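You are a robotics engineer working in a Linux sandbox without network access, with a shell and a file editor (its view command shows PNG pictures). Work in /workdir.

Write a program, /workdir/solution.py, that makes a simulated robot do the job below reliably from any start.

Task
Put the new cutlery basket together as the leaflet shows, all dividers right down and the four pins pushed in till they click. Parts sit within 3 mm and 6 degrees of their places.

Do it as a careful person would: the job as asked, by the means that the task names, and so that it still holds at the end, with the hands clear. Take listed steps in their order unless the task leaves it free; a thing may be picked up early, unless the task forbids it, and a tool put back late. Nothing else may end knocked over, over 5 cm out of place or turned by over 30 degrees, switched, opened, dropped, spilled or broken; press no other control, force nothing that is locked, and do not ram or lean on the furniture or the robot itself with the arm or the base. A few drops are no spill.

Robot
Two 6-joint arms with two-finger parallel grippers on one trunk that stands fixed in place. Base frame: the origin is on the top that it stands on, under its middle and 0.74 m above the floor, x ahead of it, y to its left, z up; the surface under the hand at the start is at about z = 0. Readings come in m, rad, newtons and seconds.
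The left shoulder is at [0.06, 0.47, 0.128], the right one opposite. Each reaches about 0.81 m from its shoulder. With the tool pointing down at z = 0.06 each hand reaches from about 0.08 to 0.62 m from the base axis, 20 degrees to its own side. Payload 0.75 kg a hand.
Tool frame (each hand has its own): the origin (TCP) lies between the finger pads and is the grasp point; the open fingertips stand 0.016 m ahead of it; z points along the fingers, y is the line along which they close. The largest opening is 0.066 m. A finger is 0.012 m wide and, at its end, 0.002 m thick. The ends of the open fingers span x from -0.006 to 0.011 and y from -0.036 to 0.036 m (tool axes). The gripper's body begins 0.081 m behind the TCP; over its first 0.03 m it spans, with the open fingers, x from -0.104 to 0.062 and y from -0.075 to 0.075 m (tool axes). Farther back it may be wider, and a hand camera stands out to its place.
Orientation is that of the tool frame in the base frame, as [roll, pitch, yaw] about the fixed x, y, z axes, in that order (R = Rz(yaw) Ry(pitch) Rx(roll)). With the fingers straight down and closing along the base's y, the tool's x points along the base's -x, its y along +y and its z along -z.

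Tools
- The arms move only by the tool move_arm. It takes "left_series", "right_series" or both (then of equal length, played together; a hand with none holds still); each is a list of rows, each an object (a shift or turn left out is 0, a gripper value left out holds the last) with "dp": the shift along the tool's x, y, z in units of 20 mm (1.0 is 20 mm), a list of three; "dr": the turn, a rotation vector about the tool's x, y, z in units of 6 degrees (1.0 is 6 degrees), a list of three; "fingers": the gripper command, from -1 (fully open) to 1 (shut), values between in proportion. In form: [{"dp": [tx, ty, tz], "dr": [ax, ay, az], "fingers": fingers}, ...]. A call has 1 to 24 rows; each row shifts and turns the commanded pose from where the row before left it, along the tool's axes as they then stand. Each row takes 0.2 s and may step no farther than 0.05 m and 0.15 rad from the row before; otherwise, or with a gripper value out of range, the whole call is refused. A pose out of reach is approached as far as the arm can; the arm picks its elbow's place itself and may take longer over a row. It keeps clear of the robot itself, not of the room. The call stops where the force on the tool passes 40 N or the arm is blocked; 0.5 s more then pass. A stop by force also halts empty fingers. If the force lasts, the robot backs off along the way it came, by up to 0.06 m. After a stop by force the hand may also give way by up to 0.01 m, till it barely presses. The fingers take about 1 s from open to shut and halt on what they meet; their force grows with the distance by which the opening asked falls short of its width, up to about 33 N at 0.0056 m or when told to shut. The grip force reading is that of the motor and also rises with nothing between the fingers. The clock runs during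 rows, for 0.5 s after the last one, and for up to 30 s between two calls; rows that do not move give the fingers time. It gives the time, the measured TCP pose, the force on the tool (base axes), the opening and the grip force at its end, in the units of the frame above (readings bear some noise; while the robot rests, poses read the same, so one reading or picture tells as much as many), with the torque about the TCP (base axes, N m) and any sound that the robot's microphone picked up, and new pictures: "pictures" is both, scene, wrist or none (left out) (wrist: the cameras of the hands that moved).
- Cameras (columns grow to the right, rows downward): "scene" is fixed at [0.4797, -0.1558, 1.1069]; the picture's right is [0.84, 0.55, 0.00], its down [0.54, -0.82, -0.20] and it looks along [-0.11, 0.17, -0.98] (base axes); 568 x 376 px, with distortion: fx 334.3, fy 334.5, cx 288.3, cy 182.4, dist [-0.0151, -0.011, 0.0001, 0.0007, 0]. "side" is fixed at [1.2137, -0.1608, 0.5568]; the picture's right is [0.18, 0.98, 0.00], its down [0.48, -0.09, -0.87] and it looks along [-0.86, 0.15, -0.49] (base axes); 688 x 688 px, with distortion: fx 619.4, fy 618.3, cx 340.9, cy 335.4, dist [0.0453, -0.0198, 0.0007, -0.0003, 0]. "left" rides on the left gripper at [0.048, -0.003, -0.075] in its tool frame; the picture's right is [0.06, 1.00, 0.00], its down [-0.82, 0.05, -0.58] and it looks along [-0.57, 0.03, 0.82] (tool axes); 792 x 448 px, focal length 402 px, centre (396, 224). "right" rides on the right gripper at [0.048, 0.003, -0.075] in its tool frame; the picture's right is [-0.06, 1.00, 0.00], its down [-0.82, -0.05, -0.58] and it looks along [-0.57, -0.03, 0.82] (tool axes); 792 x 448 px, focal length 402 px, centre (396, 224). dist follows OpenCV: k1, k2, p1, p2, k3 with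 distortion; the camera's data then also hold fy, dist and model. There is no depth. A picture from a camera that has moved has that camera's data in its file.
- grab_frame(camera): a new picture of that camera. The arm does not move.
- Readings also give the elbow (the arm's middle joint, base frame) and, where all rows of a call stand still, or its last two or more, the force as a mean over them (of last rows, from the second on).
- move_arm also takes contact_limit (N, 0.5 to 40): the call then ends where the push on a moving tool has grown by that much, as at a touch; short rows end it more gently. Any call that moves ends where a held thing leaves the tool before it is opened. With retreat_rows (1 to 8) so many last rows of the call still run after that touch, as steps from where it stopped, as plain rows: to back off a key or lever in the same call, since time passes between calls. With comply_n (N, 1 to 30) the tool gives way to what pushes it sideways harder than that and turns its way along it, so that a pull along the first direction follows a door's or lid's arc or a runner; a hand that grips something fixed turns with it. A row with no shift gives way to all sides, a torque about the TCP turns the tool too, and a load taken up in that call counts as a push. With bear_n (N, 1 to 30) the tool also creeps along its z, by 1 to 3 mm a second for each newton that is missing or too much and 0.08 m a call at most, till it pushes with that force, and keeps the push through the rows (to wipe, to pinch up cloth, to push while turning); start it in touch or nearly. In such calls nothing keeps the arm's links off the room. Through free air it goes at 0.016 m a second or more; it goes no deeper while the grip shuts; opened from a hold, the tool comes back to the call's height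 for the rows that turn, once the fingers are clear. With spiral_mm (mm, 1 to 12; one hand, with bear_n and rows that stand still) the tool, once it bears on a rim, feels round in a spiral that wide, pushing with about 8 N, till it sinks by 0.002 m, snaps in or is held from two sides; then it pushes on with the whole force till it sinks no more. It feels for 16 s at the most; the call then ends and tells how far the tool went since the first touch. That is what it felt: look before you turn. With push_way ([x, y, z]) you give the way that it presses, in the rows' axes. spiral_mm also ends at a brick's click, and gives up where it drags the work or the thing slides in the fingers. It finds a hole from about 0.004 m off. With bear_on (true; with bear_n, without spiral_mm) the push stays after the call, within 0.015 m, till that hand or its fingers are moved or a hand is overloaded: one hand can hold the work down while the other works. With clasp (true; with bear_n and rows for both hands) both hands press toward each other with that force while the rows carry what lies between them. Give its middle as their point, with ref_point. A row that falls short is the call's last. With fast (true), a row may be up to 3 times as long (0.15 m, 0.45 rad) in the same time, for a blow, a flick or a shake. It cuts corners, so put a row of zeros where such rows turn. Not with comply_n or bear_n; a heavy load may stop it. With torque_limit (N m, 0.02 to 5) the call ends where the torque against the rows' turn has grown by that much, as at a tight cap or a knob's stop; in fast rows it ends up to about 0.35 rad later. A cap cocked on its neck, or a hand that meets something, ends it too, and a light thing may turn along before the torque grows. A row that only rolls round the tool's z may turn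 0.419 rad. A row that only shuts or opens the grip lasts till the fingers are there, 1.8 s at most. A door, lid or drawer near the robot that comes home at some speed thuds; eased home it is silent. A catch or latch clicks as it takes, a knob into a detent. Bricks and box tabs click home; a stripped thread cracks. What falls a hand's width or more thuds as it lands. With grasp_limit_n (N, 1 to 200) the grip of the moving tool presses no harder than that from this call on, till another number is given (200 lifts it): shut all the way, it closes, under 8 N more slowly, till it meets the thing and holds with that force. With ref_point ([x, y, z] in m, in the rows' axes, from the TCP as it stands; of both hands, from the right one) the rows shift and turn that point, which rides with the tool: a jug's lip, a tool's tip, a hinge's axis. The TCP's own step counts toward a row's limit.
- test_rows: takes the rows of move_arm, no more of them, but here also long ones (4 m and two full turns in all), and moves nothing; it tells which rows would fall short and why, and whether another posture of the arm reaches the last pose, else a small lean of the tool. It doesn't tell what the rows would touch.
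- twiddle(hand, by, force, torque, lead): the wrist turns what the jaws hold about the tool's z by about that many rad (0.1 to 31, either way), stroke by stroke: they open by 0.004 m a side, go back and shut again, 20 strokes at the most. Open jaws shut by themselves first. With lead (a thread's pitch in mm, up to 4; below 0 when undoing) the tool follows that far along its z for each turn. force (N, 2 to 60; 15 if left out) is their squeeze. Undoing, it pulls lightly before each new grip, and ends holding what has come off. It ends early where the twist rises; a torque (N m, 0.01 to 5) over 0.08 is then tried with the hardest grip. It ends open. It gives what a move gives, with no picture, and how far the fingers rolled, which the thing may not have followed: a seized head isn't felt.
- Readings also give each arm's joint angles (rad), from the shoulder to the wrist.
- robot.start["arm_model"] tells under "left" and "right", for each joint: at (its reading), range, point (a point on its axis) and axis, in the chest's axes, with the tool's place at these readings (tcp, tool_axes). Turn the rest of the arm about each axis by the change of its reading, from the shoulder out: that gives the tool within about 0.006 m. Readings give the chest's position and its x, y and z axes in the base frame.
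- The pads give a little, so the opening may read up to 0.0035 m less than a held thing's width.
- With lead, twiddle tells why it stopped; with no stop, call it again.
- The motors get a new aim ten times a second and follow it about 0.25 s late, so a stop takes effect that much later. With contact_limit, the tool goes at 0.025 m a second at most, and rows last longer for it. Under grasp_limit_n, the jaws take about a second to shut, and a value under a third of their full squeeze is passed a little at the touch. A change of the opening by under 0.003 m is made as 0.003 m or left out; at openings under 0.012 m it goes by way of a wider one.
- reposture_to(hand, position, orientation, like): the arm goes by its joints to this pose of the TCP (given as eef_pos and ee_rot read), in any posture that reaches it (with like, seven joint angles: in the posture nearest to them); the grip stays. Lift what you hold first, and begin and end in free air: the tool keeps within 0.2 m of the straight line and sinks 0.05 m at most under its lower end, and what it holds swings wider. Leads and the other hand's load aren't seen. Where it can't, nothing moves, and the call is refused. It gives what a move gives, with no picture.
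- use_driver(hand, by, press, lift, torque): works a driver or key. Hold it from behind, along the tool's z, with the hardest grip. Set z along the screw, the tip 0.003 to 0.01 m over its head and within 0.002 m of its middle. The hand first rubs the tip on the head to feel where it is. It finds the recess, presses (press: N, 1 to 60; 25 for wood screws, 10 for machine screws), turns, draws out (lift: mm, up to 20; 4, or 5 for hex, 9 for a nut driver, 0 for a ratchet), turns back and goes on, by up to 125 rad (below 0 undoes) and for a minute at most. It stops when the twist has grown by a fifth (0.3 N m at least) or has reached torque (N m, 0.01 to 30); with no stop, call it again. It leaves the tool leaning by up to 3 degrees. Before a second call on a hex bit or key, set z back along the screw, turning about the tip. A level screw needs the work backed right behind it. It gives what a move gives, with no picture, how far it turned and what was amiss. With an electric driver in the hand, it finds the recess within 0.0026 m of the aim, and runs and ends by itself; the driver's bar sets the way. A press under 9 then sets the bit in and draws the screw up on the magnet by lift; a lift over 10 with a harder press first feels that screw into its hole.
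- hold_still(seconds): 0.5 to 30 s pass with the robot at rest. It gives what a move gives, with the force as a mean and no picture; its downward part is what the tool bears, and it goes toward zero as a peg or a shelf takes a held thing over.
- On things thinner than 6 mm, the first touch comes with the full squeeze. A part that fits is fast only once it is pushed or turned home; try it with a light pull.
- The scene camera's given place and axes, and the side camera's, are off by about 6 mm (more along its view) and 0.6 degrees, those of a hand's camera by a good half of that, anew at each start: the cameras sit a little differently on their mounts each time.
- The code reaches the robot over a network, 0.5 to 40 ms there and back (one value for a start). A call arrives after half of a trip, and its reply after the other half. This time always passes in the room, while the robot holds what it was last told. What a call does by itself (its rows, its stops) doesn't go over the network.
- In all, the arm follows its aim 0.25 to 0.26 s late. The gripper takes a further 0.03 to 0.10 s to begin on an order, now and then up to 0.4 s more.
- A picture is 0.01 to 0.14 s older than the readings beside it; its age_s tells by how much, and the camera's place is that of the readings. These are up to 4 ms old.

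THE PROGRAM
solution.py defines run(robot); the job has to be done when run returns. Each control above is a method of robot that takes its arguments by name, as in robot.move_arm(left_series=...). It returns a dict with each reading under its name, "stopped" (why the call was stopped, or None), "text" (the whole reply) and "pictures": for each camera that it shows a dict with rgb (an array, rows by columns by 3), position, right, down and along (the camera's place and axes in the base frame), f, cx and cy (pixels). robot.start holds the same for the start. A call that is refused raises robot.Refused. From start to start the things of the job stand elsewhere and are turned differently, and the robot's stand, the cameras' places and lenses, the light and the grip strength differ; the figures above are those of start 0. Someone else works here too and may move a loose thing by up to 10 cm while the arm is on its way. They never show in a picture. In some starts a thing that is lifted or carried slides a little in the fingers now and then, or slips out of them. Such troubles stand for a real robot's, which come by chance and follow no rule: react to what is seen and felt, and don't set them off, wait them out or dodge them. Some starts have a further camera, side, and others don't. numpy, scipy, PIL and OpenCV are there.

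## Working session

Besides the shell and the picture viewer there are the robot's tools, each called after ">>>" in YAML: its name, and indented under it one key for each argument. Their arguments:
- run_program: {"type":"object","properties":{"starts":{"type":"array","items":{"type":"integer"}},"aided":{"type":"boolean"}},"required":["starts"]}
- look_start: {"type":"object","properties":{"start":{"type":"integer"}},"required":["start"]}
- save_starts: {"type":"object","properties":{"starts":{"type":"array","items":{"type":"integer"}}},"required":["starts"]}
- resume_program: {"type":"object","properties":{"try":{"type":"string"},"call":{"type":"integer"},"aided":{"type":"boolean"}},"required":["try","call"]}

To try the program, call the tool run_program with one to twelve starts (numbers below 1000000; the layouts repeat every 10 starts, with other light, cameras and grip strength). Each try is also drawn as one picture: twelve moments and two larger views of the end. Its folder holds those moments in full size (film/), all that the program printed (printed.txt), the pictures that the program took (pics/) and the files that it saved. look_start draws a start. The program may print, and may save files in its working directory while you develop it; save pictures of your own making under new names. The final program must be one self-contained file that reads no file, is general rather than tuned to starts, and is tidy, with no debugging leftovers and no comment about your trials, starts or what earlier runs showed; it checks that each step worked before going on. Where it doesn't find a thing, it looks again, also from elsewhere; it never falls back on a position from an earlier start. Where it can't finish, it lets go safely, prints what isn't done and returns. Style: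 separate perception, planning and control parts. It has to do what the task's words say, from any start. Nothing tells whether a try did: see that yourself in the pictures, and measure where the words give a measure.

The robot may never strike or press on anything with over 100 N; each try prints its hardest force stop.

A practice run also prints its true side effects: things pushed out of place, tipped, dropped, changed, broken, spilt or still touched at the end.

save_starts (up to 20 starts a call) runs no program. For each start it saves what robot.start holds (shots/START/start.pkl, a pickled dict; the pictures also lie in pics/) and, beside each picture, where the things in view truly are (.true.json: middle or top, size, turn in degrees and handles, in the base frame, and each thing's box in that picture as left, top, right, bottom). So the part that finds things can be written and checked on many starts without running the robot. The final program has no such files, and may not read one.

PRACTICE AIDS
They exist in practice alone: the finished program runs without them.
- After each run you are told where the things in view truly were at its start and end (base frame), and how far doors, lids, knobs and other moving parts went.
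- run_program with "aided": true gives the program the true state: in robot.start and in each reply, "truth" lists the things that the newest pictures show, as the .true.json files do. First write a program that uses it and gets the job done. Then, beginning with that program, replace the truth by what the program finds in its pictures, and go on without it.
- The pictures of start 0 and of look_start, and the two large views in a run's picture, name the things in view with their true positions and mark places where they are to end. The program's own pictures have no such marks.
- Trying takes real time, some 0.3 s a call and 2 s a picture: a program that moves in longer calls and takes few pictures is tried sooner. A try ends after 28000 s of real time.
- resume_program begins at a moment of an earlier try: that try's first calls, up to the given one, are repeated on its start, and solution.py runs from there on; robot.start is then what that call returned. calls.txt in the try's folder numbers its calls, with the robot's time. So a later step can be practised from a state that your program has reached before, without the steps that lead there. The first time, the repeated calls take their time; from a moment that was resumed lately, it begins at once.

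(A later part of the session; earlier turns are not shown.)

```bash
cd /workdir/dev; cat src/30_plan.py
```

```text
# ======================================================================================
# Planning: grips, routes and viewpoints, all in true joint angles
# ======================================================================================

def leaning(yaw, tilt):
    """The tool's axes with the fingers pointing down and leaning by tilt toward the heading yaw."""
    return rot(yaw * Z) @ rot(-tilt * Y) @ np.diag([-1.0, 1, -1])


class Grip(collections.namedtuple("Grip", "cost hold width opening motion by_edges", defaults=(np.eye(4), False))):
    """A way to hold a part.

    hold: the tool's pose in the part's frame; width, opening: between the fingers when shut and on the way in;
    motion: of the part's frame as they shut, by a symmetry or because they stand it up; by_edges: not by its faces.
    """

    @property
    def tool(self):
        return self.motion @ self.hold

    def turned(self, turn):
        return self._replace(motion=turn @ self.motion)

    def flipped(self):
        """The same grip at the part's other edge."""
        return self._replace(hold=END_FOR_END @ self.hold, motion=END_FOR_END @ self.motion @ END_FOR_END)


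def pinches(width, opening, places, tilts):
    """Grips from rows of cost, grasp point and heading; leaning costs extra."""
    return [Grip(cost + (tilt / 35) ** 2, pose(point, leaning(yaw * DEG, tilt * DEG)), width, opening)
            for cost, point, yaw in places for tilt in tilts]


def lying_grips(width, waist):
    """Grips with the very fingertips at a point on the axis of a round part that lies on its side."""
    return [grip._replace(hold=grip.hold @ pose(-11.5 * Z)) for grip in pinches(width, 40, [(0, waist * Z, 0)], range(50, 91, 10))]


def plate_grips(places):
    """Grips for a divider that leans or lies: at either edge, tipping it up about the other, or across both."""
    found = []
    for x, angle in itertools.product(places, np.arange(-30, 31, 15) * DEG):
        cost, lift = (x / 70) ** 2 + (angle / 0.4) ** 2, 25 * abs(np.sin(angle))
        for grip in pinches(4, max(26, 4 * lift + 14), [(cost, (x, 0, 19), 0)], range(-10, 51, 10)):
            grip = grip._replace(motion=pose(-25 * Z, angle * X) @ pose(25 * Z))
            found += [grip, grip.flipped()]
        for grip in pinches(50 * np.cos(angle), 66, [(cost + 3, (x, 0, 0), 0)], range(0, 41, 20)):
            for side, reach in itertools.product((-1, 1), (-1, 3, 7)):
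                hold = pose(turn=(side * np.pi / 2 + angle) * X) @ grip.hold @ pose((lift + reach - FINGERTIP) * Z)
                found.append(grip._replace(cost=grip.cost - reach / 6, hold=hold, by_edges=True))
    return found


class Handling:
    """How one kind of part is gripped and seated.

    seats: its poses in the basket's frame; grips: for a part that stands; rescues: more for one that has fallen;
    spots: where its top may be pressed; entry: the way from first engagement down to the seat;
    slack: how far its underside may be off, along and about its axes (mm, degrees), when it goes in;
    short: how far above the seat it is let go, to be pressed home until it clicks.
    """

    def __init__(self, shape, seats, grips, rescues, spots, entry, slack, short=0):
        self.shape, self.seats, self.grips, self.rescues = shape, seats, grips, grips + rescues
        self.spots = [np.r_[spot, shape.half[2]] for spot in spots]
        self.entry, self.short, self.slack = entry, short, spread(slack[:3], slack[3:])
        self.turns = [pose(turn=angle * DEG * Z) for angle in range(0, 360, 15 if shape.is_round else 180)]
        self.foot = pose(-shape.half[2] * Z)


def corner_seats(height):
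    return [pose((*corner, height)) for corner in CORNERS]


STEPS = [
    Handling(LONG, [pose((0, y, FLOOR_TOP + 25)) for y in LONG_SLOTS],
             pinches(4, 26, [(abs(x) / 30, (x, 0, 19), 0) for x in (-45, -20, 20, 45)], range(-10, 51, 10)),
             plate_grips((-95, -45, -20, 20, 45, 95)),
             spots=[(-98, 0), (98, 0)], entry=55, slack=(1.2, 0.8, 4, 2, 0.9, 0.3)),
    Handling(SHORT, [pose((x, 0, FLOOR_TOP + 25), np.pi / 2 * Z) for x in SHORT_SLOTS],
             pinches(4, 26, [(abs(x) // 50, (x, 0, 19), 0) for x in (-76, -26, 26, 76)], range(-10, 41, 5)),
             plate_grips((-76, -26, 0, 26, 76)),
             spots=[(-76, 0), (76, 0)], entry=55, slack=(1.0, 0.8, 4, 2, 1.0, 0.4)),
    Handling(POST, corner_seats(75), pinches(18, 40, [(0, (0, 0, 19), 0)], range(0, 51, 10)),
             [grip.turned(turn) for grip in lying_grips(18, 15) for turn in (np.eye(4), END_FOR_END)],
             spots=[(0, 0)], entry=10, slack=(0.6, 0.6, 4, 1.5, 1.5, 30)),
    Handling(RIM, [pose(104 * Z)],
             pinches(6, 28, [(0, (0, 105, 11), 0), (0, (0, 105, 11), 180), (1, (135, 0, 11), 90), (1, (135, 0, 11), 270)],
                     range(0, 41, 10)), [],
             spots=CORNERS, entry=6, slack=(0.7, 0.7, 4, 0.7, 0.6, 0.25)),
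    Handling(PIN, corner_seats(82), pinches(20, 40, [(0, (0, 0, 39), 0)], range(0, 81, 10)), lying_grips(20, 38),
             spots=[(0, 0)], entry=76, slack=(0.9, 0.9, 4, 1.2, 1.2, 30), short=52),
]
HANDLING = {handling.shape.name: handling for handling in STEPS}
APPROACH = 55


def hand_spheres(gap):
    """Rows of middle and radius that cover the gripper and its camera, in the tool's frame."""
    rows = [(0, y, -100, 24) for y in (-55, -28, 0, 28, 55)] + [(x, 0, -100, 25) for x in (-80, -45)]
    rows += [(48, 0, -92, 24), (48, 0, -120, 26), (0, 0, -135, 36), (0, 0, -170, 34)]
    for back in (1, 5, 10, 16, 24, 34, 46, 61, 78):
        radius = 1 + 0.21 * back
        for x in np.linspace(radius - 5 - 0.16 * back, 6 + 0.2 * back - radius, 3 if back < 16 else 2):
            rows += [(x, side * (gap / 2 + radius), FINGERTIP - back, radius) for side in (-1, 1)]
    return np.array(rows, float)


# Spheres on the upper arm as (along, forward, aside, radius), and on the forearm as (along, aside, radius).
UPPER_ARM = np.array([(along, 0, aside, 12) for along in range(20, 261, 20) for aside in (-14, 14)]
                     + [(300, forward, aside, 33) for forward in (5, 60) for aside in (-38, 0, 38)], float)
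FOREARM = np.array([(45, -30, 28), (45, 30, 28), (90, 0, 28), (125, 0, 26), (160, 0, 28), (200, 0, 42), (235, 0, 38),
                    (270, 0, 32), (300, 0, 36)], float)


def arm_spheres(link, q, hand):
    """Rows of middle and radius that cover the upper arm, the forearm and the given hand, in this order."""
    tool, points, axes = link.forward(q)
    along = rot(-np.arctan2(link.CRANK, link.UPPER) * axes[1]) @ unit(points[2] - points[1])
    upper = points[1] + UPPER_ARM[:, :3] @ np.array([along, np.cross(axes[1], along), axes[1]])
    fore = points[2] + FOREARM[:, :2] @ np.array([unit(points[4] - points[2]), axes[1]])
    return np.c_[np.vstack([upper, fore, carry(tool, hand[:, :3])]), np.r_[UPPER_ARM[:, 3], FOREARM[:, 2], hand[:, 3]]]


def sphere_gaps(spheres, others):
    return (cdist(spheres[:, :3], others[:, :3]) - others[:, 3]).min(1) - spheres[:, 3]


def crowding(spheres, others):
    """What it costs to bring two hands or arms this close together."""
    gap = sphere_gaps(spheres, others).min()
    return 40 / (gap - 15) if gap > Room.ARM_MARGIN else np.inf


class Room:
    """One arm, with what it holds, among the things that it has to keep clear of."""
    MARGIN, ARM_MARGIN = 18, 25

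    def __init__(self, belief, leaflet_margin, hand, gap=None, leave_out=(), other_arm=None, floor=BOARD_TOP):
        self.link, self.other_arm, self.floor = belief.links[hand], other_arm, floor
        load = belief.held(hand)
        self.solids = belief.solids([load, *leave_out])
        is_leaflet = np.array([part.shape is LEAFLET for part in self.solids.owners])[self.solids.owner]
        self.margins = leaflet_margin * is_leaflet[:, None]
        self.hand = hand_spheres(belief.gap[hand] if gap is None else gap)
        if load is not None and load not in leave_out:
            points = carry(belief.relative(load, hand)[0], load.shape.points[::len(load.shape.points) // 90 + 1])
            if load.may_swing:
                points = np.vstack([points @ rot(angle * DEG * Y) for angle in (-35, 0, 35)])
            self.hand = np.vstack([self.hand, np.c_[points, np.zeros(len(points))]])

    def usable(self, q):
        """Whether a posture keeps away from the joints' ends, a straight elbow or wrist, and the waist's axis."""
        return (q is not None and q[2] > 0.55 and q[4] > 0.35 and self.link.extension(q) > 80
                and np.all(q > self.link.limits[:, 0] + 0.15) and np.all(q < self.link.limits[:, 1] - 0.15))

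    def spheres(self, q):
        return arm_spheres(self.link, q, self.hand)

    def gaps(self, spheres):
        """How far each sphere keeps from the things, the board, its own upper arm and the other arm."""
        gaps = np.minimum((self.solids.distances(spheres[:, :3]) - self.margins).min(0), spheres[:, 2] - self.floor)
        gaps -= spheres[:, 3]
        hand, own = slice(-len(self.hand), None), np.vstack([spheres[:len(UPPER_ARM)], np.r_[self.link.shoulder - 60 * Z, 70]])
        gaps[hand] = np.minimum(gaps[hand], sphere_gaps(spheres[hand], own) - 2 * self.ARM_MARGIN)
        if self.other_arm is not None:
            gaps = np.minimum(gaps, sphere_gaps(spheres, self.other_arm) - self.ARM_MARGIN)
        return gaps

    def effort(self, tools):
        """How awkward it is for the arm to take these poses of the tool; infinite if it cannot."""
        postures = [self.link.inverse(tool) for tool in tools]
        if not all(self.usable(q) for q in postures):
            return np.inf
        clearance = min(self.gaps(self.spheres(q)).min() for q in postures)
        if clearance < 1:
            return np.inf
        q = postures[0]
        return (3 / clearance + 0.8 * q[3] ** 2 + 0.05 * q[5] ** 2
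                + 0.15 / (q[2] - 0.45) + 0.15 / (q[4] - 0.25) + 20 / (self.link.extension(q) - 60))

    def steps(self, corners):
        """Postures along straight lines in the joints' space, about 25 mm of the tool's way apart."""
        path = [corners[0]]
        for a, b in zip(corners, corners[1:]):
            way = max(np.linalg.norm((self.link.jacobian(q, self.link.forward(q)[0][:3, 3]) @ (b - a)).reshape(2, 3), axis=1)
                      @ (1, 150) for q in (a, (a + b) / 2, b))
            path += list(np.linspace(a, b, int(way / 25) + 2)[1:])
        return path

    def route(self, start, goal):
        """A clear way between two postures, or None. Near its ends it may pass as close as they do."""
        ends = [(spheres[:, :3], self.gaps(spheres)) for spheres in map(self.spheres, (start, goal))]

        def clear(q):
            spheres = self.spheres(q)
            needed = np.min([gaps - 1 + margin / 90 * np.linalg.norm(spheres[:, :3] - places, axis=1)
                             for places, gaps in ends], axis=0)
            wanted = np.where(np.arange(len(spheres)) < len(UPPER_ARM), margin / 3, margin)
            return np.all(self.gaps(spheres) >= np.minimum(needed, wanted))

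        def detours():
            yield []
            for lift in (0.1, 0.2, 0.35, 0.55):
                for up in (np.array([0, -1, 0, 0, 0, 0]), np.array([0, -0.6, -1, 0, 1, 0])):
                    yield from ([(start + goal) / 2 + lift * up], [start + lift * up], [goal + lift * up],
                                [start + lift * up, goal + lift * up])
            rng = np.random.default_rng(0)
            for _ in range(250):
                yield list(np.array([start, goal]) + rng.normal((0, -0.3, -0.1, 0, 0, 0), 0.3, (2, 6)))

        for margin, vias in itertools.product((self.MARGIN, self.MARGIN / 2), detours()):
            if all(self.usable(q) and clear(q) for q in vias):
                path = self.steps([start, *vias, goal])
                if all(clear(q) for q in path[1:-1:3] + path[2:-1:3] + path[3:-1:3]):
                    return path[1:]
        return None


class Planner:
    """Chooses hands, grips and viewpoints from what the filter holds."""
    HANDOVER = 8  # what it costs to pass a divider from hand to hand

    def __init__(self, belief):
        self.belief, self.basket, self.leaflet_margin = belief, None, 14
        self.misses = collections.Counter()  # by hand and kind of grip

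    def excess(self, part, seat):
        """How far the highest and the lowest corner of a part stand above where a seat would have them."""
        frame = self.belief.relative(part, self.basket)[0]
        heights = frame[2, 3] - seat[2, 3] + block(*[(-half, half) for half in part.shape.half[:2]], [0]) @ frame[2, :3]
        return heights.max(), heights.min()

    def height(self, part, seat):
        return np.mean(self.excess(part, seat))

    def occupant(self, handling, seat):
        """The part that stands in a seat, right down or not, or None."""
        for part in self.belief.of_shape(handling.shape):
            frame = inv(seat) @ self.belief.relative(part, self.basket)[0]
            if (part.parent is self.basket and np.hypot(*frame[:2, 3]) < 6 and frame[2, 2] > np.cos(15 * DEG)
                    and (part.shape.is_round or abs(frame[1, 0]) < 0.06) and self.excess(part, seat)[1] < handling.entry - 2):
                return part
        return None

    def free_seats(self, handling):
        return [seat for seat in handling.seats if not self.occupant(handling, seat)]

    def in_basket(self, points):
        return (np.abs(carry(inv(self.belief.pose(self.basket)), points)[..., :2]) < CORNERS[0]).all(-1)

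    def in_open(self, points):
        """Which points lie neither in the basket nor behind the leaflet."""
        is_open = ~self.in_basket(points)
        if self.belief.leaflet is not None:
            x, y, _ = carry(inv(self.belief.leaflet), points).T
            is_open &= (np.abs(x) > LEAFLET.half[0] + 30) | (y < -20)
        return is_open

    def has_room(self, part):
        """Whether a loose part could be where it is believed to be without cutting into anything."""
        frame = self.belief.pose(part)
        gap = self.belief.solids([part], with_holders=False).distances(carry(frame, part.shape.points[::5])).min()
        return self.in_open(frame[None, :3, 3])[0] and gap > -3 * part.is_astray

    def room(self, hand, **options):
        return Room(self.belief, self.leaflet_margin, hand, **options)

    def body(self, hand, postures=None):
        """The spheres of an arm and its load, as it stands or in all of the given postures."""
        room = self.room(hand)
        return np.vstack([room.spheres(q) for q in postures or [self.belief.angles(hand)]])

    def rest(self, hand):
        """A posture straight ahead of the shoulder, high above the table."""
        link = self.belief.links[hand]
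        return link.inverse(pose(link.shoulder + (300, 0, 230), leaning(0, 15 * DEG)))

    @staticmethod
    def best_turn(room, turns, frame, hold, lift):
        """The effort and the turn with which a part that lies at frame is best held like this."""
        efforts = [room.effort([tool, raised(tool, lift), tool @ pose(-APPROACH * Z)])
                   for tool in (frame @ turn @ hold for turn in turns)]
        return min(efforts), turns[int(np.argmin(efforts))]

    def seating(self, hand, part, seats):
        """A function that gives, for a hold on a part, the effort and the part's pose for each of some seats."""
        handling, basket = HANDLING[part.shape.name], self.belief.pose(self.basket)
        rooms = [self.room(hand, gap=handling.grips[0].width + 12, leave_out=[part, self.occupant(handling, seat)])
                 for seat in seats]

        def options(hold):
            found = [self.best_turn(room, handling.turns, raised(basket @ seat, handling.short), hold,
                                    handling.entry - handling.short + 25) for room, seat in zip(rooms, seats)]
            return [(effort, seat @ turn) for (effort, turn), seat in zip(found, seats)]
        return options

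    def destination(self, part, goal):
        """The pose in the basket to which a held part can go, in the planned seat if possible; or None."""
        hand, free = part.parent, self.free_seats(HANDLING[part.shape.name])
        holds = [self.belief.relative(hand, part)[0], part.grip.hold][:2 - self.belief.has_shifted(part)]
        for seats, hold in itertools.product(([goal], free), [] if part.grip.by_edges else holds):
            effort, seat = min(self.seating(hand, part, seats)(hold), key=first, default=(np.inf, None))
            if effort < np.inf:
                return seat
        return None

    def lift(self, part):
        """How far a part has to rise before it is free."""
        if part.parent in HANDS:
            return 0
        return HANDLING[part.shape.name].entry + 15 if part.parent is self.basket else 60

    def transfers(self, parts, seats):
        """For each seat the best (cost, part, hand, grip, seat) with which one of the parts gets there, or None."""
        handling, best, astray = HANDLING[parts[0].shape.name], [None] * len(seats), parts[0].is_astray
        frames = {part: self.belief.pose(part) for part in parts}
        floor = min([BOARD_TOP] + [carry(frames[part], part.shape.points)[:, 2].min() for part in parts if astray])
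        handover = self.HANDOVER if parts[0].may_swing else np.inf

        @functools.cache
        def room(hand, part, gap):
            return self.room(hand, gap=gap, leave_out=[] if astray else [part], floor=floor)

        for hand in HANDS:
            seating = self.seating(hand, parts[0], seats)
            for grip in handling.rescues if astray else handling.grips:
                effort, turn, part = min([(*self.best_turn(room(hand, part, grip.opening), handling.turns, frames[part],
                                                           grip.tool, self.lift(part)), part) for part in parts], key=first)
                effort += grip.cost + 2 * self.misses[hand, grip.width, grip.opening] * astray
                if effort < max(transfer[0] if transfer else np.inf for transfer in best):
                    for k, (onward, _) in enumerate(seating(grip.hold)):
                        total = effort + (handover if grip.by_edges else min(onward, handover))
                        if total < (best[k][0] if best[k] else np.inf):
                            best[k] = total, part, hand, grip.turned(turn), seats[k]
        return best

    def next_transfer(self, loose, free):
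        """The part, hand, grip and seat that come next: a fallen part, else whatever serves the most awkward seat.

        A seat that no loose part can reach is served from another seat that one can reach.
        """
        fallen = [part for part in loose if part.is_astray]
        loose, handling = fallen or loose, HANDLING[loose[0].shape.name]
        options = self.transfers(loose, free)
        beyond = [seat for seat, transfer in zip(free, options) if transfer is None]
        if beyond and not handling.short and not (fallen and any(options)):
            movable = [part for seat in handling.seats
                       if (part := self.occupant(handling, seat)) and self.transfers(loose, [seat])[0]]
            if movable and any(relays := self.transfers(movable, beyond)):
                options = relays
        if not any(options):
            raise Cramped(f"no arm can bring a {handling.shape.name} to its place")
        return (min if fallen else max)(filter(None, options), key=first)[1:]

    def display(self, hand):
        """A pose of a hand's tool in which it shows its load over the basket."""
        room, basket = self.room(hand), self.belief.pose(self.basket)[:3, 3]
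        outward = (basket - room.link.shoulder) * (1, 1, 0)
        tools = [pose(basket - back * unit(outward) + height * Z, leaning(heading(outward), tilt * DEG))
                 for back, height, tilt in itertools.product((0, 50, 100), range(130, 300, 40), (0, 15, 30, 45))]
        return min(tools, key=lambda tool: room.effort([tool, raised(tool, -15), raised(tool, -30)]) + tool[2, 3] / 100)

    def takeovers(self, part):
        """The grips with which the other hand may take a held divider, to seat it or to pass it back; the best first."""
        handling, giver = HANDLING[part.shape.name], part.parent
        grips = [grip._replace(hold=turn @ grip.hold) for grip in handling.rescues for turn in handling.turns
                 if not grip.by_edges and np.allclose(grip.motion, np.eye(4))]

        def sweep(hold, gap):
            spheres = hand_spheres(gap)
            return np.vstack([np.c_[carry(hold, spheres[:, :3] - back * Z), spheres[:, 3]] for back in (0, APPROACH)])

        def seated(hand):
            seating = self.seating(hand, part, self.free_seats(handling))
            return np.array([grip.cost + min(seating(grip.hold), key=first)[0] for grip in grips])

        hands, own = [sweep(grip.hold, grip.opening) for grip in grips], sweep(self.belief.relative(giver, part)[0], part.grip.opening)
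        costs, back = seated(OTHER[giver]), seated(giver)
        for k, grip in enumerate(grips):
            returned = min(back[j] + crowding(hands[k], hands[j]) for j in np.argsort(back)[:30])
            costs[k] = crowding(hands[k], own) + min(costs[k], grip.cost + self.HANDOVER + returned)
        return [(costs[k], grips[k]) for k in np.argsort(costs) if costs[k] < np.inf]

    def handover(self, part):
        """The pose to which a hand brings its tool so that the other can take its divider, and the other's grip."""
        giver, taker, held = part.parent, OTHER[part.parent], self.belief.relative(part.parent, part)[0]
        giving, bare = self.room(giver), self.room(giver, gap=part.grip.opening, leave_out=[part])
        rng, middle, best = np.random.default_rng(sum(self.misses.values())), self.belief.pose(self.basket)[:3, 3], (np.inf,)
        for cost, grip in self.takeovers(part)[:40]:
            if cost + 2 > best[0]:
                break
            taking = self.room(taker, gap=grip.opening, leave_out=[part])
            downward = Rotation.align_vectors([-Z], [held[:3, 2] + grip.hold[:3, 2]])[0].as_matrix()
            for _ in range(1500):
                frame = pose(middle + rng.normal((0, 0, 150), (50, 50, 25)),
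                             rot(rng.normal(0, 0.25, 3)) @ rot(rng.uniform(-np.pi, np.pi) * Z) @ downward)
                postures = giving.link.inverse(frame @ held), taking.link.inverse(frame @ grip.hold)
                if giving.usable(postures[0]) and taking.usable(postures[1]):
                    total = cost + crowding(bare.spheres(postures[0]), taking.spheres(postures[1])) + frame[2, 3] / 100
                    for room, tool in ((giving, frame @ held), (taking, frame @ grip.hold)):
                        total += room.effort([tool, tool @ pose(-APPROACH * Z)]) if total < best[0] else 0
                    if total < best[0]:
                        best = total, frame @ held, grip
        if best[0] == np.inf:
            raise Cramped(f"a {part.shape.name} cannot be passed from hand to hand")
        note("  handover", round(best[0], 1), where(best[1]), log(best[2].hold) / spread(1, 1))  # DEV
        return best[1:]

    def pressing(self, part, spot, height):
        """The hand and the pose of its tool with which the shut fingertips bear on a spot, coming from a height."""
        options = []
        for hand, tilt in itertools.product(HANDS, range(0, 51, 10)):
            room = self.room(hand, gap=0, leave_out=[part])
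            for yaw in range(0, 360, 15):
                turn = leaning(yaw * DEG, tilt * DEG)
                tool = pose(spot - turn @ (FINGER_WIDTH / 2 * (tilt > 0), 0, FINGERTIP), turn)
                options.append((room.effort([tool, raised(tool, height + APPROACH)]) + (tilt / 25) ** 2, hand, tool))
        effort, hand, tool = min(options, key=first)
        if effort == np.inf:
            raise Cramped(f"no arm can press a {part.shape.name} down")
        return hand, tool

    def viewpoints(self, hand, points, other_arm, across=None, unlike=(), distance=220, elevation=50):
        """Postures from which a hand's camera sees some points well, as (cost, posture), the best first.

        across: a level direction that is best seen from the side; unlike: places to look from no more.
        """
        room, now = self.room(hand, other_arm=other_arm), self.belief.angles(hand)
        eye, middle, found = self.belief.relative((hand, "eye"), hand)[0], points.mean(0), []
        line_of_sight = eye[:3, :3] @ unit(np.array([0, -0.3, 1]))
        squint = np.arctan2(-line_of_sight[0], line_of_sight[2])
        postures = [now]
        for yaw, rise, far in itertools.product(range(0, 360, 15), (30, 45, 60, 75), (180, 240, 310, 400, 500)):
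            turn = leaning(yaw * DEG, (90 - rise) * DEG - squint)
            postures.append(room.link.inverse(pose(middle - turn @ (far * line_of_sight + eye[:3, 3]), turn)))
        for q in filter(room.usable, postures):
            spheres = room.spheres(q)
            from_trunk = (np.hypot(*spheres[:, :2].T) - spheres[:, 3]).min()
            if room.link.extension(q) < 150 or from_trunk < 110 or room.gaps(spheres).min() < room.MARGIN:
                continue
            camera = room.link.forward(q)[0] @ eye
            seen, rays = carry(inv(camera), points), points - camera[:3, 3]
            aside, below = np.abs(seen[:, 0]) / np.maximum(seen[:, 2], 1), seen[:, 1] / np.maximum(seen[:, 2], 1)
            inside = (aside < 0.9) & (below > -0.53) & (below < np.where(aside < 0.25, 0.4, -0.17))
            sight = camera[:3, 3] + np.linspace(0.2, 0.9, 12)[:, None, None] * rays
            open_air = sphere_gaps(np.c_[sight.reshape(-1, 3), np.zeros(12 * len(rays))], other_arm) > 4
            visible = inside & open_air.reshape(12, -1).all(0) & (room.solids.cast(camera[:3, 3], rays)[0] > 0.9)
            way = middle - camera[:3, 3]
            cost = (4 * (1 - visible.mean()) + 1.5 * abs(np.log(np.linalg.norm(way) / distance))
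                    + abs(np.arcsin(-unit(way)[2]) / DEG - elevation) / 40 + 0.3 * q[3] ** 2
                    + 0.15 * np.linalg.norm(q - now) + 0.3 * (q is not now))
            cost += sum(2.5 * ramp(unit(way) @ unit(middle - place), 0.6, 1) for place in unlike)
            if across is not None:
                cost += 1.2 * (unit(way[:2]) @ unit(across[:2])) ** 2
            if visible.mean() > 0.3:
                found.append((cost, q))
        return sorted(found, key=first)
```

```bash
cd /workdir/dev; cat src/26_search.py src/05_dev.py x_res.py; ls; ls ../runs 2>/dev/null | tail -20
```

```text
class Plan:
    """A plan view of the table on a square grid, onto which pictures are projected height by height."""

    def __init__(self, centre, reach, step):
        self.step = step
        line = np.arange(-reach, reach + 1, step)
        self.places = np.stack(np.meshgrid(centre[0] + line, centre[1] + line), axis=-1)

    def layer(self, views, maps, height):
        """The mean of the views' maps where they show a height; nearer views count more, the unseen is 0."""
        points = np.dstack([self.places, np.full(self.places.shape[:2], height)])
        total, weights = 0, 1e-7
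        for view, image in zip(views, maps):
            seen = carry(inv(view.frame), points)
            weight = view.shows(seen) * (view.focus / np.linalg.norm(seen, axis=2)) ** 2
            total, weights = total + weight * view.sample(image, view.pixels(seen)), weights + weight
        return (total / weights).astype(np.float32)

    def match(self, views, cues, turns):
        """For each cell the best score of a template and the turn that gives it.

        cues: for each cue its map in every view, its points in the template and the weight that they share.
        """
        size = len(self.places)
        pad = int(max(np.hypot(*points[:, :2].T).max() for _, points, _ in cues) / self.step) + 2
        spots, layers = np.vstack([points[:, :2] for _, points, _ in cues]), []
        for maps, points, weight in cues:
            heights = {z: np.pad(self.layer(views, maps, z) * np.float32(weight / len(points)), pad)
                       for z in np.unique(points[:, 2])}
            layers += [heights[z] for z in points[:, 2]]
        best, best_turn = np.full((size, size), -np.inf, np.float32), np.zeros((size, size))
        for turn in turns:
            cells = np.round(spots @ rot(turn * Z)[:2, :2].T / self.step).astype(int) + pad
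            score = sum(layer[row:row + size, column:column + size] for (column, row), layer in zip(cells, layers))
            best_turn[score > best] = turn
            best = np.maximum(best, score)
        return best, best_turn

    def peaks(self, views, cues, turns, count=1, apart=0):
        """The best places of a template, as (score, pose on the table); apart spans the room that each takes."""
        score, turn = self.match(views, cues, turns)
        found = []
        for _ in range(count):
            cell = np.unravel_index(score.argmax(), score.shape)
            frame = pose(np.r_[self.places[cell], 0], turn[cell] * Z)
            found.append((float(score[cell]), frame))
            score[(np.abs((self.places - self.places[cell]) @ frame[:2, :2]) < apart).all(-1)] = -np.inf
        return found


def circle(radius, heights, count=8):
    angles = np.arange(count) * 2 * np.pi / count
    return np.array([(radius * np.cos(a), radius * np.sin(a), z) for a in angles for z in heights])


def rectangle(x, y, heights, count=7):
    line = np.linspace(-1, 1, count)
    return np.vstack([block((-x, x), y * line, heights), block(x * line, (-y, y), heights)])


def find_basket(views):
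    """The basket's rough pose: a grey patch of its size on the wooden board. None if there is none."""
    board = [cv2.blur(2 * np.max([colour_share(view.rgb, colour) for colour in ("wood", *TINTS)], axis=0) - 1, (3, 3))
             for view in views]
    cues = [(board, block(np.linspace(-125, 125, 6), np.linspace(-95, 95, 5), [BOARD_TOP + 30]), -0.25),
            (board, rectangle(128, 98, [BOARD_TOP + WALL_TOP]), -0.25), (board, rectangle(160, 128, [BOARD_TOP]), 0.5)]
    _, frame = Plan((400, 0), 560, 10).peaks(views, cues, np.arange(0, 180, 6) * DEG)[0]
    turns = heading(frame[:, 0]) + np.arange(-8, 9, 2) * DEG
    score, frame = Plan(frame[:2, 3], 240, 3).peaks(views, cues, turns)[0]
    note("basket", round(score, 2))  # DEV
    return raised(frame, BOARD_TOP) if score > 0.45 else None


def find_leaflet(views, basket):
    """The pose of the leaflet, a bright printed sheet that faces a long side of the basket, or None."""
    paper, ink, edges = [], [], []
    for view in views:
        grey = np.log(view.rgb.mean(2) + 10)
        warmth = (view.rgb[..., 0] - view.rgb[..., 2]) / (view.rgb.sum(2) + 25)
        cream = ramp(warmth, 0.005, 0.03) * ramp(warmth, 0.11, 0.07)
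        paper.append(cv2.GaussianBlur(0.5 * cream + np.clip(grey - np.median(grey), -0.3, 0.5), (0, 0), 1))
        ink.append(cv2.blur(ramp(cv2.morphologyEx(grey, cv2.MORPH_BLACKHAT, np.ones((25, 25), np.uint8)), 0.3, 0.8),
                            (9, 9)))
        features = cv2.GaussianBlur(np.dstack([grey, 8 * warmth]), (0, 0), 0.8)
        slope = np.sqrt(sum(np.sum(change ** 2, axis=2) for change in np.gradient(features, axis=(0, 1))))
        edges.append(cv2.GaussianBlur(ramp(slope, 0.015, 0.05), (0, 0), 0.7))

    def sheet(margin):
        edge = rectangle(LEAFLET.half[0] + margin, LEAFLET.half[2] / 2 + margin, [0], 9)
        return np.round(carry(LEAFLET_LEAN, edge[:, [0, 2, 1]] + LEAFLET.half[2] / 2 * Z))

    cues = [(paper, sheet(-8), 1), (paper, sheet(12), -0.8), (ink, sheet(-60), 0.6), (ink, sheet(-10), -0.3),
            (edges, sheet(0), 0.6), (edges, sheet(12), -0.4)]
    trials = []
    for side in (0, np.pi):
        facing = basket @ pose(turn=side * Z)
        turns = heading(facing[:, 0]) + np.arange(-36, 37, 4) * DEG
        trials += Plan(carry(facing, 330 * Y), 440, 8).peaks(views, cues, turns)
    frame = max(trials, key=first)[1]
    score, frame = Plan(frame[:2, 3], 300, 3).peaks(views, cues, heading(frame[:, 0]) + np.arange(-5, 6) * DEG)[0]
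    note("leaflet", round(score, 2), [round(t[0], 2) for t in trials])  # DEV
    return frame @ LEAFLET_LEAN if score > 0.55 else None


def find_posts(view):
    """Likely poses of upright posts in a near view: a dark bore in a bright, even ring. The likeliest first."""
    eye, rays = view.frame[:3, 3], view.rays(view.spots()) @ view.frame[:3, :3].T
    rays = rays[rays[:, 2] < -0.35]
    tops = eye + rays * (BOARD_TOP / 2 + 2 * POST.half[2] - eye[2]) / rays[:, 2:]
    if not len(tops):
        return []
    bore, ring, beyond = (view.sample(view.rgb.min(2), view.pixels(carry(inv(view.frame), tops[:, None] + circle(r, [0], 12))))
                          for r in (2.5, 6.8, 12))
    scores = (2 * ring.min(1) - bore.mean(1) - np.median(beyond, axis=1)) / (ring.max(1) + 20)
    scores[(ring.min(1) < 0.7 * ring.max(1)) | (np.linalg.norm(tops - eye, axis=1) > 450)] = 0
    note("posts", [(round(float(scores[k]), 2), where(pose(tops[k]))) for k in np.argsort(-scores)[:6] if scores[k] > 0.45])  # DEV
    return [pose(tops[k] - POST.half[2] * Z) for k in np.argsort(-scores)[:12] if scores[k] > 0.45]


def find_standing(shape, view, centre, reach, count):
    """Likely poses of parts of one kind that stand on the board, the likeliest first."""
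    turns, apart, step = np.arange(0, 180, 1.5) * DEG, (2 * shape.half[0], 22), 3
    if shape is POST:
        return find_posts(view) if view.hand else []
    if shape is PIN:
        template = [(circle(6, (78, 86)), 0.6), (block([0], [0], (45, 55, 65)), 0.4), (circle(18, [82]), -0.5)]
        turns, apart, step = [0], 16, 2
    elif shape is RIM:
        template, apart = [(rectangle(*CORNERS[0], (12, 19), 11), 1), (rectangle(*CORNERS[0] - 16, [15]), -0.5)], 100
    else:
        line = np.linspace(-0.95, 0.95, 12) * shape.half[0]
        template = [(block(line, [0], (15, 32, 49)), 1), (block(line, (-12, 12), [49]), -0.5),
                    (block((shape.half[0] + 10) * np.array([-1, 1]), [0], [40]), -0.2)]
    maps = [colour_share(view.rgb, shape.colour)]
    cues = [(maps, points + BOARD_TOP * Z, weight) for points, weight in template]
    found = Plan(centre, reach + np.hypot(*shape.half[:2]) + 20, step).peaks([view], cues, turns, count, apart)
    note(shape.name, [(round(s, 2), where(f)) for s, f in found if s > 0.2])  # DEV
    return [raised(frame, BOARD_TOP + shape.half[2]) for score, frame in found if score > 0.2]


def find_lying_posts(view, centre):
    """Likely poses of posts that lie on their side near a point, the likeliest first."""
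    axis, maps = np.linspace(-0.85, 0.85, 7) * POST.half[2], [colour_share(view.rgb, POST.colour)]
    template = [(block(axis, (-5, 0, 5), [11]), 1), (block(axis, (-14, 14), [9]), -0.7),
                (block((-32, 32), (-5, 5), [9]), -0.3)]
    cues = [(maps, points + BOARD_TOP * Z, weight) for points, weight in template]
    found = Plan(centre, 200, 2).peaks([view], cues, np.arange(0, 180, 5) * DEG, 4, 20)
    note("lying", [(round(s, 2), where(f)) for s, f in found if s > 0.2])  # DEV
    return [frame @ pose((BOARD_TOP + POST.half[0]) * Z, np.pi / 2 * Y) for score, frame in found if score > 0.2]


class Silhouettes:
    """Seeks the pose in which a part covers the pixels of its colour that no other part explains."""
    CELL = 4

    def __init__(self, views, shape, others):
        self.views, self.shape, self.layers = views, shape, []
        alike = np.array([part.shape.colour == shape.colour or part.shape is LEAFLET for part in others.owners] + [False])
        for view in views:
            size = view.free.shape[::-1]
            grid = np.dstack(np.meshgrid(*(np.arange(0, side, self.CELL) + (self.CELL - 1) / 2 for side in size)))
            depth, owner = others.cast(view.frame[:3, 3], view.rays(grid).reshape(-1, 3) @ view.frame[:3, :3].T)
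            depth, taken = (cv2.resize(np.float32(image).reshape(grid.shape[:2]), size, interpolation=cv2.INTER_NEAREST)
                            for image in (np.minimum(depth, 1e4), alike[owner]))
            telling = view.free * (1 - cv2.dilate(taken, np.ones((9, 9))))
            self.layers.append(np.float32(np.dstack([telling * colour_share(view.rgb, shape.colour), telling, depth])))

    def patch(self, centre, reach):
        """Where the largest unexplained patch of the last view lies, if there is one near the table's top."""
        view, mask = self.views[-1], cv2.morphologyEx(np.uint8(self.layers[-1][..., 0] > 0.5), cv2.MORPH_OPEN, np.ones((3, 3)))
        _, _, stats, middles = cv2.connectedComponentsWithStats(mask)
        rays = view.rays(middles[1:]) @ view.frame[:3, :3].T
        depths = (view.frame[2, 3] - 40) / np.maximum(-rays[:, 2], 1e-3)
        places = view.frame[:3, 3] + depths[:, None] * rays
        areas = stats[1:, 4] * (depths / view.focus) ** 2 * (np.linalg.norm(places - centre, axis=1) < reach)
        return places[areas.argmax()] if areas.max(initial=0) > 2.5 * self.shape.half.max() else None

    def scores(self, turns, places, middle, count, strictness):
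        """For many poses near a middle, the area of colour that the part would cover there less that of other colours."""
        points, normals = (values[:count] for values in self.shape.skin)
        total = 0
        for view, layers in zip(self.views, self.layers):
            to_camera = inv(view.frame)
            axes = (to_camera[:3, :3] @ turns.as_matrix()).transpose(0, 2, 1)
            seen = points @ axes + carry(to_camera, places)[:, None]
            usual = np.linalg.norm(middle - view.frame[:3, 3])
            area = np.maximum(-((normals @ axes) * seen).sum(-1), 0) * usual ** 2 / np.maximum(seen[..., 2], 0.7 * usual) ** 3
            colour, telling, depth = np.moveaxis(view.sample(layers, view.pixels(seen)), -1, 0)
            gain = (colour - strictness * (telling - colour)) * (seen[..., 2] < depth + 4) * (seen[..., 2] > 20)
            total = total + (area * gain).mean(1)
        return total

    def search(self, start, axes, sigma, rng):
        """Breeds ever better poses within about sigma of a start, along and about the given axes of its frame.

        Gives the best score and its pose.
        """
        def poses(genes):
            turns = (Rotation.from_matrix((start @ axes)[:3, :3]) * Rotation.from_euler("xyz", genes[:, 3:])
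                     * Rotation.from_matrix(axes[:3, :3].T))
            return turns, carry(start @ axes, genes[:, :3]) - turns.apply(axes[:3, 3])

        genes = np.vstack([np.zeros(6), rng.normal(size=(4000, 6)) * sigma])
        for progress in np.linspace(0, 1, 30):
            genes = np.clip(genes, -3 * sigma, 3 * sigma)
            scores = self.scores(*poses(genes), start[:3, 3], int(120 * 10 ** progress), min(0.2 + 1.5 * progress, 1))
            best = genes[np.argsort(-scores)[:int(60 * 0.15 ** progress)]]
            young = best[rng.integers(0, len(best), int(900 * 0.2 ** progress))]
            step = np.minimum(sigma, spread(40, 30)) * 0.7 * 0.03 ** progress
            genes = np.vstack([best, young + rng.normal(size=young.shape) * step * rng.choice((0, 0.3, 1), young.shape)])
        turns, places = poses(genes[:1])
        return scores.max(), pose(places[0], turns.as_matrix()[0])

    def search_anyhow(self, place, reach, rng):
        """The best pose of a part that stands, leans or lies near a place; one search for each way of leaning."""
        rolls = np.arange(-20, 21, 10) if self.shape is RIM else np.arange(-10, 191, 10)
        sigma = spread((reach, reach, 30), (5, 15, 180))
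        return max((self.search(pose(place, roll * X), pose(turn=-roll * X), sigma, rng) for roll in rolls * DEG), key=first)[1]
import pickle, os, sys, time, traceback, io
np.set_printoptions(precision=1, suppress=True, linewidth=200)
BF = pose((350, -46, 12), 135 * DEG * Z)
NOTES, SERVO, LAST, LOG = [], [], {}, []
RESUME = STOP = None
HOOK = {}
T0 = time.time()
def note(*words):
    NOTES.append("%d " % len(LOG) + " ".join(str(w) for w in words))
    if os.environ.get("LOUD"): print(NOTES[-1])
def where(T):
    l = log(inv(BF) @ T)
    return "(%.0f,%.0f,%.0f|%.0f)" % (l[0], l[1], l[2] + 12, l[5] / DEG)
def seen(job, views, part, found):
    note("   see", "".join(v.hand[0] for v in views), part.shape.name[:2], [round(float(s), 2) for s in found[part]], " ".join(p.shape.name[:2] + "".join(str(min(9, int(s * 10))) for s in f) for p, f in found.items() if f and p is not part))
    if "seen" in HOOK: HOOK["seen"](job, views, part, found)
class Logged:
    def __init__(self, robot):
        self._r, self.start, self.Refused = robot, robot.start, robot.Refused
    def __getattr__(self, name):
        def call(**kw):
            r = getattr(self._r, name)(**kw)
            s = dict(r)
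            if r.get("pictures"): s["pictures"] = {c: {k: v for k, v in p.items() if k != "rgb"} for c, p in r["pictures"].items()}
            LOG.append((name, kw, s)); LAST.update(s)
            ex = [l for l in r.get("text", "").split("\n") if l and not l.startswith(("t:", "left_", "right_", "chest", "left joints", "right joints", "hardest press", "stops so far"))]
            if ex and name != "grab_frame": note("!!", ex)
            return r
        return call
def dumps(job):
    G = globals()
    names = {id(v): k for k, v in G.items() if isinstance(v, Shape) or (isinstance(v, type) and v.__module__ == Part.__module__)}
    names.update({id(h): "STEPS[%d]" % k for k, h in enumerate(STEPS)}); names[id(job.scout.robot)] = "robot"
    class P(pickle.Pickler):
        def persistent_id(self, o): return names.get(id(o))
    f = io.BytesIO(); P(f).dump(job); return f.getvalue()
def loads(data, robot):
    class U(pickle.Unpickler):
        def persistent_load(self, n): return robot if n == "robot" else eval(n, globals())
    return U(io.BytesIO(data)).load()
CHECK = {}
class Stop(BaseException): pass
def checkpoint(job, handling):
    n = len(LOG) + (RESUME[1] if RESUME else 0)
    if n in CHECK: return
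    CHECK[n] = (len(LOG), dumps(job)); note("CHECKPOINT", n, "%.0fs" % (time.time() - T0))
    if STOP and STOP(job, handling): raise Stop()
def dev_run(robot):
    robot = Logged(robot)
    start = dict(robot.start); job = None
    try:
        if isinstance(RESUME, list):
            def miss(r):
                d = pickle.load(open("/workdir/runs/%s/log.pkl" % r[0], "rb")); s = [e[2] for e in d["log"][:d["check"][r[1]][0]] if "t" in e[2]][-1]
                return sum(np.linalg.norm(np.subtract(s[h + "_eef_pos"], start[h + "_eef_pos"])) for h in HANDS) + abs(s["t"] - start["t"]) / 1e3
            globals()["RESUME"] = min(RESUME, key=miss)
        if RESUME:
            job = loads(pickle.load(open("/workdir/runs/%s/log.pkl" % RESUME[0], "rb"))["check"][RESUME[1]][1], robot)
            if not hasattr(job.belief, "leaflet"):
                job.belief.leaflet, job.belief.empty_holders, job.planner.misses = job.planner.leaflet, job.planner.empty_holders, collections.Counter()
                for p in job.belief.parts: p.is_astray, p.grip = False, None if p.hold is None else HANDLING[p.shape.name].grips[0]._replace(hold=p.hold)
        else:
            job = Job(robot)
        job.work()
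    except Stop:
        note("stop")
    except BaseException:
        note(traceback.format_exc()[-1200:])
    if not os.environ.get("REPLAY"):
        pickle.dump(dict(start=start, log=LOG, servo=SERVO, check=CHECK, resume=RESUME), open("log.pkl", "wb"))
        open("notes.txt", "w").write("\n".join(NOTES) + "\n")
        print(NOTES[-1][-600:], "\n%d calls %d pictures %.0f s" % (len(LOG), sum(n == "grab_frame" for n, _, _ in LOG), time.time() - T0))
    return job
RESUME=[("020_start105",52),("020_start110",228),("020_start116",290)]
def STOP(job,h):
    n=RESUME[0][-3:]
    return {"105":h.shape is POST,"110":h.shape is POST,"116":h.shape is RIM}[n]
b1.py
b2.py
b3.py
b4.py
b5.py
base0.py
base1.py
build.py
e2.py
e3.py
e4.py
ed.py
gather.py
gather2.py
geo.py
kin0.py
lib.py
looks
looks.py
mock.py
old
ov.py
pic.py
replay.py
resc.sh
servo.py
src
sum.py
t1.py
t2.py
t3.py
t_bask.py
t_bask2.py
t_dir.py
t_frames.py
t_leaf.py
t_low.py
t_seek.py
t_sil.py
t_trace.py
traces
x_res.py
017_start108
017_start109
018_start103
019_start104
020_start105
020_start106
020_start110
020_start111
020_start113
020_start115
020_start116
020_start117
020_start118
021_start110
022_start105
023_start116
024_start110
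025_start105
026_start116
999_mock
```

```bash
cd /workdir/runs/025_start105; cut -c1-190 notes.txt | sed -n 1,150p
```

```text
0 CHECKPOINT 52 0s
0 long divider right (-194,-34,37|-90) -> [0. 0.] tilt 0 False
0   move right 11 (-194,-14,111|0)
3    see r lo [0.86] ba8 lo8 lo8 sh7 pi9
5    settle 0 [-0.  -0.4 -0.5  0.1 -0.1  0. ]
6    see r lo [0.82] lo8 lo8
6    settle 0 [ 0.1 -0.4 -0.5 -0.  -0.1  0. ]
7   gripped 2.8 [-0.1  0.4  1.3  0.1  0.2 -0. ]
8 CHECKPOINT 60 13s
8   move right 20 (-24,-4,140|-0)
9   watch left 2.3
9   move left 26 (172,-303,332|50)
13    seek long divider [ 0.2 -0.5  0.3 -0.1  0.3  0.4] [9.3 6.3] [9.2]
13    see lr lo [0.92] ba89 lo7 lo9 sh6 sh8 pi9 pi9 pi9 ri9 sh0
13    off [-0.9  1.2 75.   0.7  0.5  0.1] 1.1 hold [ 0.8  0.6 -0.7 -0.  -0.2  0.5]
17    settle 3 [ 0.7 -0.2  0.1  0.1  0.1 -0.3]
19    seek long divider [ 1.1 -1.7  1.2 -1.1 -0.4 -0.7] [9.1 6.8] [8.7]
19    see lr lo [0.91, 0.68] ba89 lo7 lo9 sh6 sh8 pi9 pi9 pi9 ri9 sh0
19    off [-1.   0.4 60.3 -0.8 -0.4 -0.3] 0.3 hold [ 0.8  0.1 -1.1  0.1 -0.   0.1]
27    settle 7 [-0.6  1.  -0.2  0.3  0.8 -0.1]
28    entered -5.7
30    seek long divider [ 0.5 -1.1  0.8 -0.1 -0.1 -0.1] [8.8 6.6] [9.3]
30    see lr lo [0.93] ba89 lo8 lo9 sh6 sh8 pi9 pi9 pi9 ri9 sh0
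30    off [ 0.5 -0.2 49.6  0.2 -0.6 -0.1] 1.1 hold [ 1.5  1.1 -0.4  0.  -0.  -0.1]
31    lowered 39.0 [1.9, 1.8, 3.3]
32    lowered 28.5 [1.9, 2.3, 3.8]
33    lowered 17.4 [1.1, 1.2, 2.9]
34    lowered 6.6 [1.3, 1.0, 4.7]
35    lowered 0.9 [1.4, 2.9, 7.4]
36    lowered 0.9 [2.7, 3.2, 7.6]
41    see lr lo [0.94, 0.91] ba89 lo8 lo9 sh6 sh8 pi9 pi9 pi9 po8 ri99 po7 sh0
41   seated [-1.4 -0.9  0.7 -1.6  0.   0. ]
41 CHECKPOINT 93 86s
41 long divider left (-6,-5,43|-0) -> [  0.  -51.5] tilt 10 False
41   move right 38 (-307,293,358|-21)
43   move left 26 (24,-3,116|-16)
47    seek long divider [-6.5 -1.6 -4.3 -3.   6.2 -0.3] [6.7] [8.3]
47    see l lo [0.83] ba9 lo8 lo8 pi6
50    settle 0 [ 0.2 -0.4  0.5  0.   0.   0.1]
51    see l lo [0.75] ba9
55    settle 4 [-0.1  0.1  0.4 -0.1  0.6  0.2]
56   gripped 3.2 [ 0.2 -1.1 -0.6  0.4 -1.5 -0.4]
57 CHECKPOINT 109 119s
57   move left 3 (16,-56,141|18)
58   watch right 0.8
58   move right 24 (-3,87,274|-27)
62    see rl lo [0.86] ba8 lo8 lo8 sh9 pi9 pi5 pi93 po9 ri9 po8 sh3
62    off [-2.5  0.9 77.5 -0.3  2.2  0.1] 0.4 hold [-1.1 -0.2  5.1  0.6 -1.6 -0.2]
69    settle 6 [-0.7  0.1 -0.2 -0.   0.   0.2]
71    seek long divider [ 0.   0.2 -0.1  0.6 -0.  -0. ] [8.7 4.2] [8.8]
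71    see rl lo [0.88] ba48 lo8 lo7 sh9 pi9 pi94 po9 ri8 po8 sh3
71    off [ 1.1 -1.4 61.6  0.  -0.9 -0.1] 0.4 hold [-1.3 -0.3  5.8  1.5 -1.5 -0.3]
77    settle 6 [-0.1  0.3  0.  -0.2  0.2 -0.4]
78    entered 5.8
80    see rl lo [0.83] ba5 lo8 lo6 sh9 pi9 pi95 po9 ri8 po8 sh3
80    off [ 1.7  3.3 59.8 -0.8 -0.  -0. ] 0.4 hold [-1.5  0.1  4.7  0.5 -2.4 -0. ]
81   watch right 1.4
83    camera doubted left 0.48
83    refit basket [-0.1  3.3 -0.1 -0.5 -0.1  0. ]
83    seek long divider [-0.   0.  -0.   0.1 -0.1 -0.1] [8.4 6.9] [8.3 6.3]
83    see rl lo [0.84, 0.69] ba77 lo8 lo6 sh9 pi9 pi94 po7 ri9 po8 sh3
83    off [ 3.1  8.2 66.8 -1.7 -0.4  0. ] 0.3 hold [-1.3  0.9  4.1  0.4 -2.7  0.1]
88    settle 4 [-0.  -0.3 -0.2 -0.2  0.2 -0.2]
90    seek long divider [-0.2 -0.2  0.1 -0.1 -0.2 -0.2] [8.5 6. ] [8.5 6.4]
90    see rl lo [0.85, 0.6] ba97 lo8 lo7 sh9 pi92 pi97 po8 ri8 po8 sh3
90    off [ 0.7  1.2 61.2 -0.4 -0.9  0.2] 0.1 hold [-1.3  0.6  2.4  0.1 -2.8  0.1]
91    entered -13.7
93    seek long divider [ 0.   0.1 -0.   0.   0.   0. ] [8.9 6.8] [8.7 6.5]
93    see rl lo [0.89, 0.68] ba67 lo8 lo7 sh9 pi9 pi98 po8 ri9 po8 sh3
93    off [-0.3 -0.5 42.5 -0.2  0.5 -0.1] 0.1 hold [-1.3  0.5  2.9  0.3 -2.6  0. ]
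94    lowered 32.4 [0.2, -1.0, 2.9]
95    lowered 18.9 [1.3, -1.8, 2.7]
96    lowered 5.7 [-1.8, 3.8, 1.8]
97    lowered 0.1 [2.5, -3.7, 9.7]
102    seek long divider [  0.6 -15.2  -7.5  15.   -2.3  -0.4] [0.5 2.1] [3.8]
102    see rl lo [0.05, 0.21] ba46 lo87 lo78 sh9 sh6 pi9 pi9 po9 ri9 po8 sh31
102   seated [ 1.2 -0.6  0.2 -0.1 -0.1 -0.1]
102 CHECKPOINT 154 210s
102   watch right 0.6
103    seek long divider [  2.3  -9.7 -26.7  -1.9  -0.9   0.3] [0.6] []
103    see r lo [0.06] ba4 lo8 lo7 sh9 pi9 pi9 po8 ri9 po8 sh3
103   watch left 2.3
103   move left 18 (31,-182,223|30)
105    seek long divider [-26.9  15.3  20.3  23.3  -6.8   8.2] [3.2] [2.9]
105    see l lo [0.32] ba6 lo7 lo8 sh6 pi9 pi8 po8 ri9
105   watch right 3.2
105   move right 7 (-6,13,188|-13)
107    seek long divider [ 18.8 -18.2  -4.2  -0.6   1.5   1. ] [0.1] [0.3]
107    see r lo [0.01] ba5 lo8 pi9 pi9 pi9 pi9 ri8 po8
107   watch right 2.5
107   move right 24 (-304,132,270|-14)
110    seek long divider [-21.9 -18.   -6.4  22.5  -1.9  -0. ] [1.3] [4.8]
110    see r lo [0.13] lo9 lo9 pi9 pi9 pi9 pi9 po8 po7 ri6 po7
110 TROUBLE a long divider is not where it was 
110   move left 22 (276,-222,358|-23)
111   move left 11 (358,-372,358|-21)
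113   move right 21 (-313,299,358|-21)
114   move right 1 (-307,293,358|-21)
116 CHECKPOINT 168 244s
116   watch right 2.6
116   move right 23 (-100,104,296|-7)
118    see r ba [0.63] lo8 lo7 pi9 pi9 pi9 po8 ri8 po8
119  patch None (-41,-29,40|-135)
119   watch right 1.5
119   move right 8 (-218,77,275|-10)
121   watch left 1.6
121   move left 24 (105,-173,280|37)
124   watch right 2.8
124   move right 28 (36,238,346|-30)
127    seek long divider [ 0.4  0.9  0.7 -0.5  0.1 -0.1] [] [6.3 7.3]
127    seek long divider [  0.6   0.8  -0.2 179.3  -0.    0.2] [] [6.1 0.2]
127  traced (-5,-32,39|161) [ 0.3 79.3 61. ]
127   watch right 1.5
127   move right 19 (-213,86,272|-37)
129    see r sh [0.08] lo8 lo8 sh6 sh9
129   watch right 2.7
129   move right 32 (-530,245,261|-27)
132    camera doubted right 0.3
132    refit pin [ -9.3 -16.6  -0.3   0.    0.1  -0. ]
132    see r sh [0.37] ba5 lo1 lo3 sh0 sh4 pi9 po2 po1 ri4
132   watch right 1.1
132   move right 36 (-144,-11,240|-18)
135    see r lo [0.86] lo8 sh9 sh8 sh0
135   watch left 0.8
135   move left 19 (268,-53,243|7)
137    refit basket [-2.9 -8.5 -0.2  0.   0.2 -0.9]
137    see l po [0.87] ba7 po9 po9 ri9
137   watch left 4.4
137   move left 26 (-26,-145,266|62)
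140    see l sh [0.0] ba7 lo8 lo9 sh8 sh8
140   watch left 0.7
140   move left 9 (84,-158,266|18)
142    refit pin [ 9.2 15.9 -0.1 -0.   0.   0. ]
142    see l ba [0.9] lo8 lo8 sh6 sh8 pi9 pi9 pi9 lo0
142 short divider [(0.21, '(-403,76,0|-22)')]
142   watch right 0.7
142   move right 9 (-79,-24,261|-14)
144    see r ba [0.97] lo8 lo7 sh7 sh3 pi9 pi8 pi9 pi9 ri6 lo0
144 short divider [(0.22, '(-369,-22,0|-92)')]
144   watch right 0.7
144   move right 15 (153,56,258|-11)
146    see r ba [0.85] pi7 pi9 po8 po8 ri9 po9 lo0
146 short divider []
146   watch left 0.7
146   move left 9 (270,-152,265|18)
148    see l ba [0.84] lo9 lo8 sh5 sh8 pi9 pi9 pi9 pi9 po9 ri9 po9 lo0
148 short divider []
148   watch right 0.8
148   move right 15 (-38,216,254|-14)
150    see r ba [0.79] lo8 lo8 sh8 sh5 pi9 pi9 pi9 ri9 po6 lo0
```

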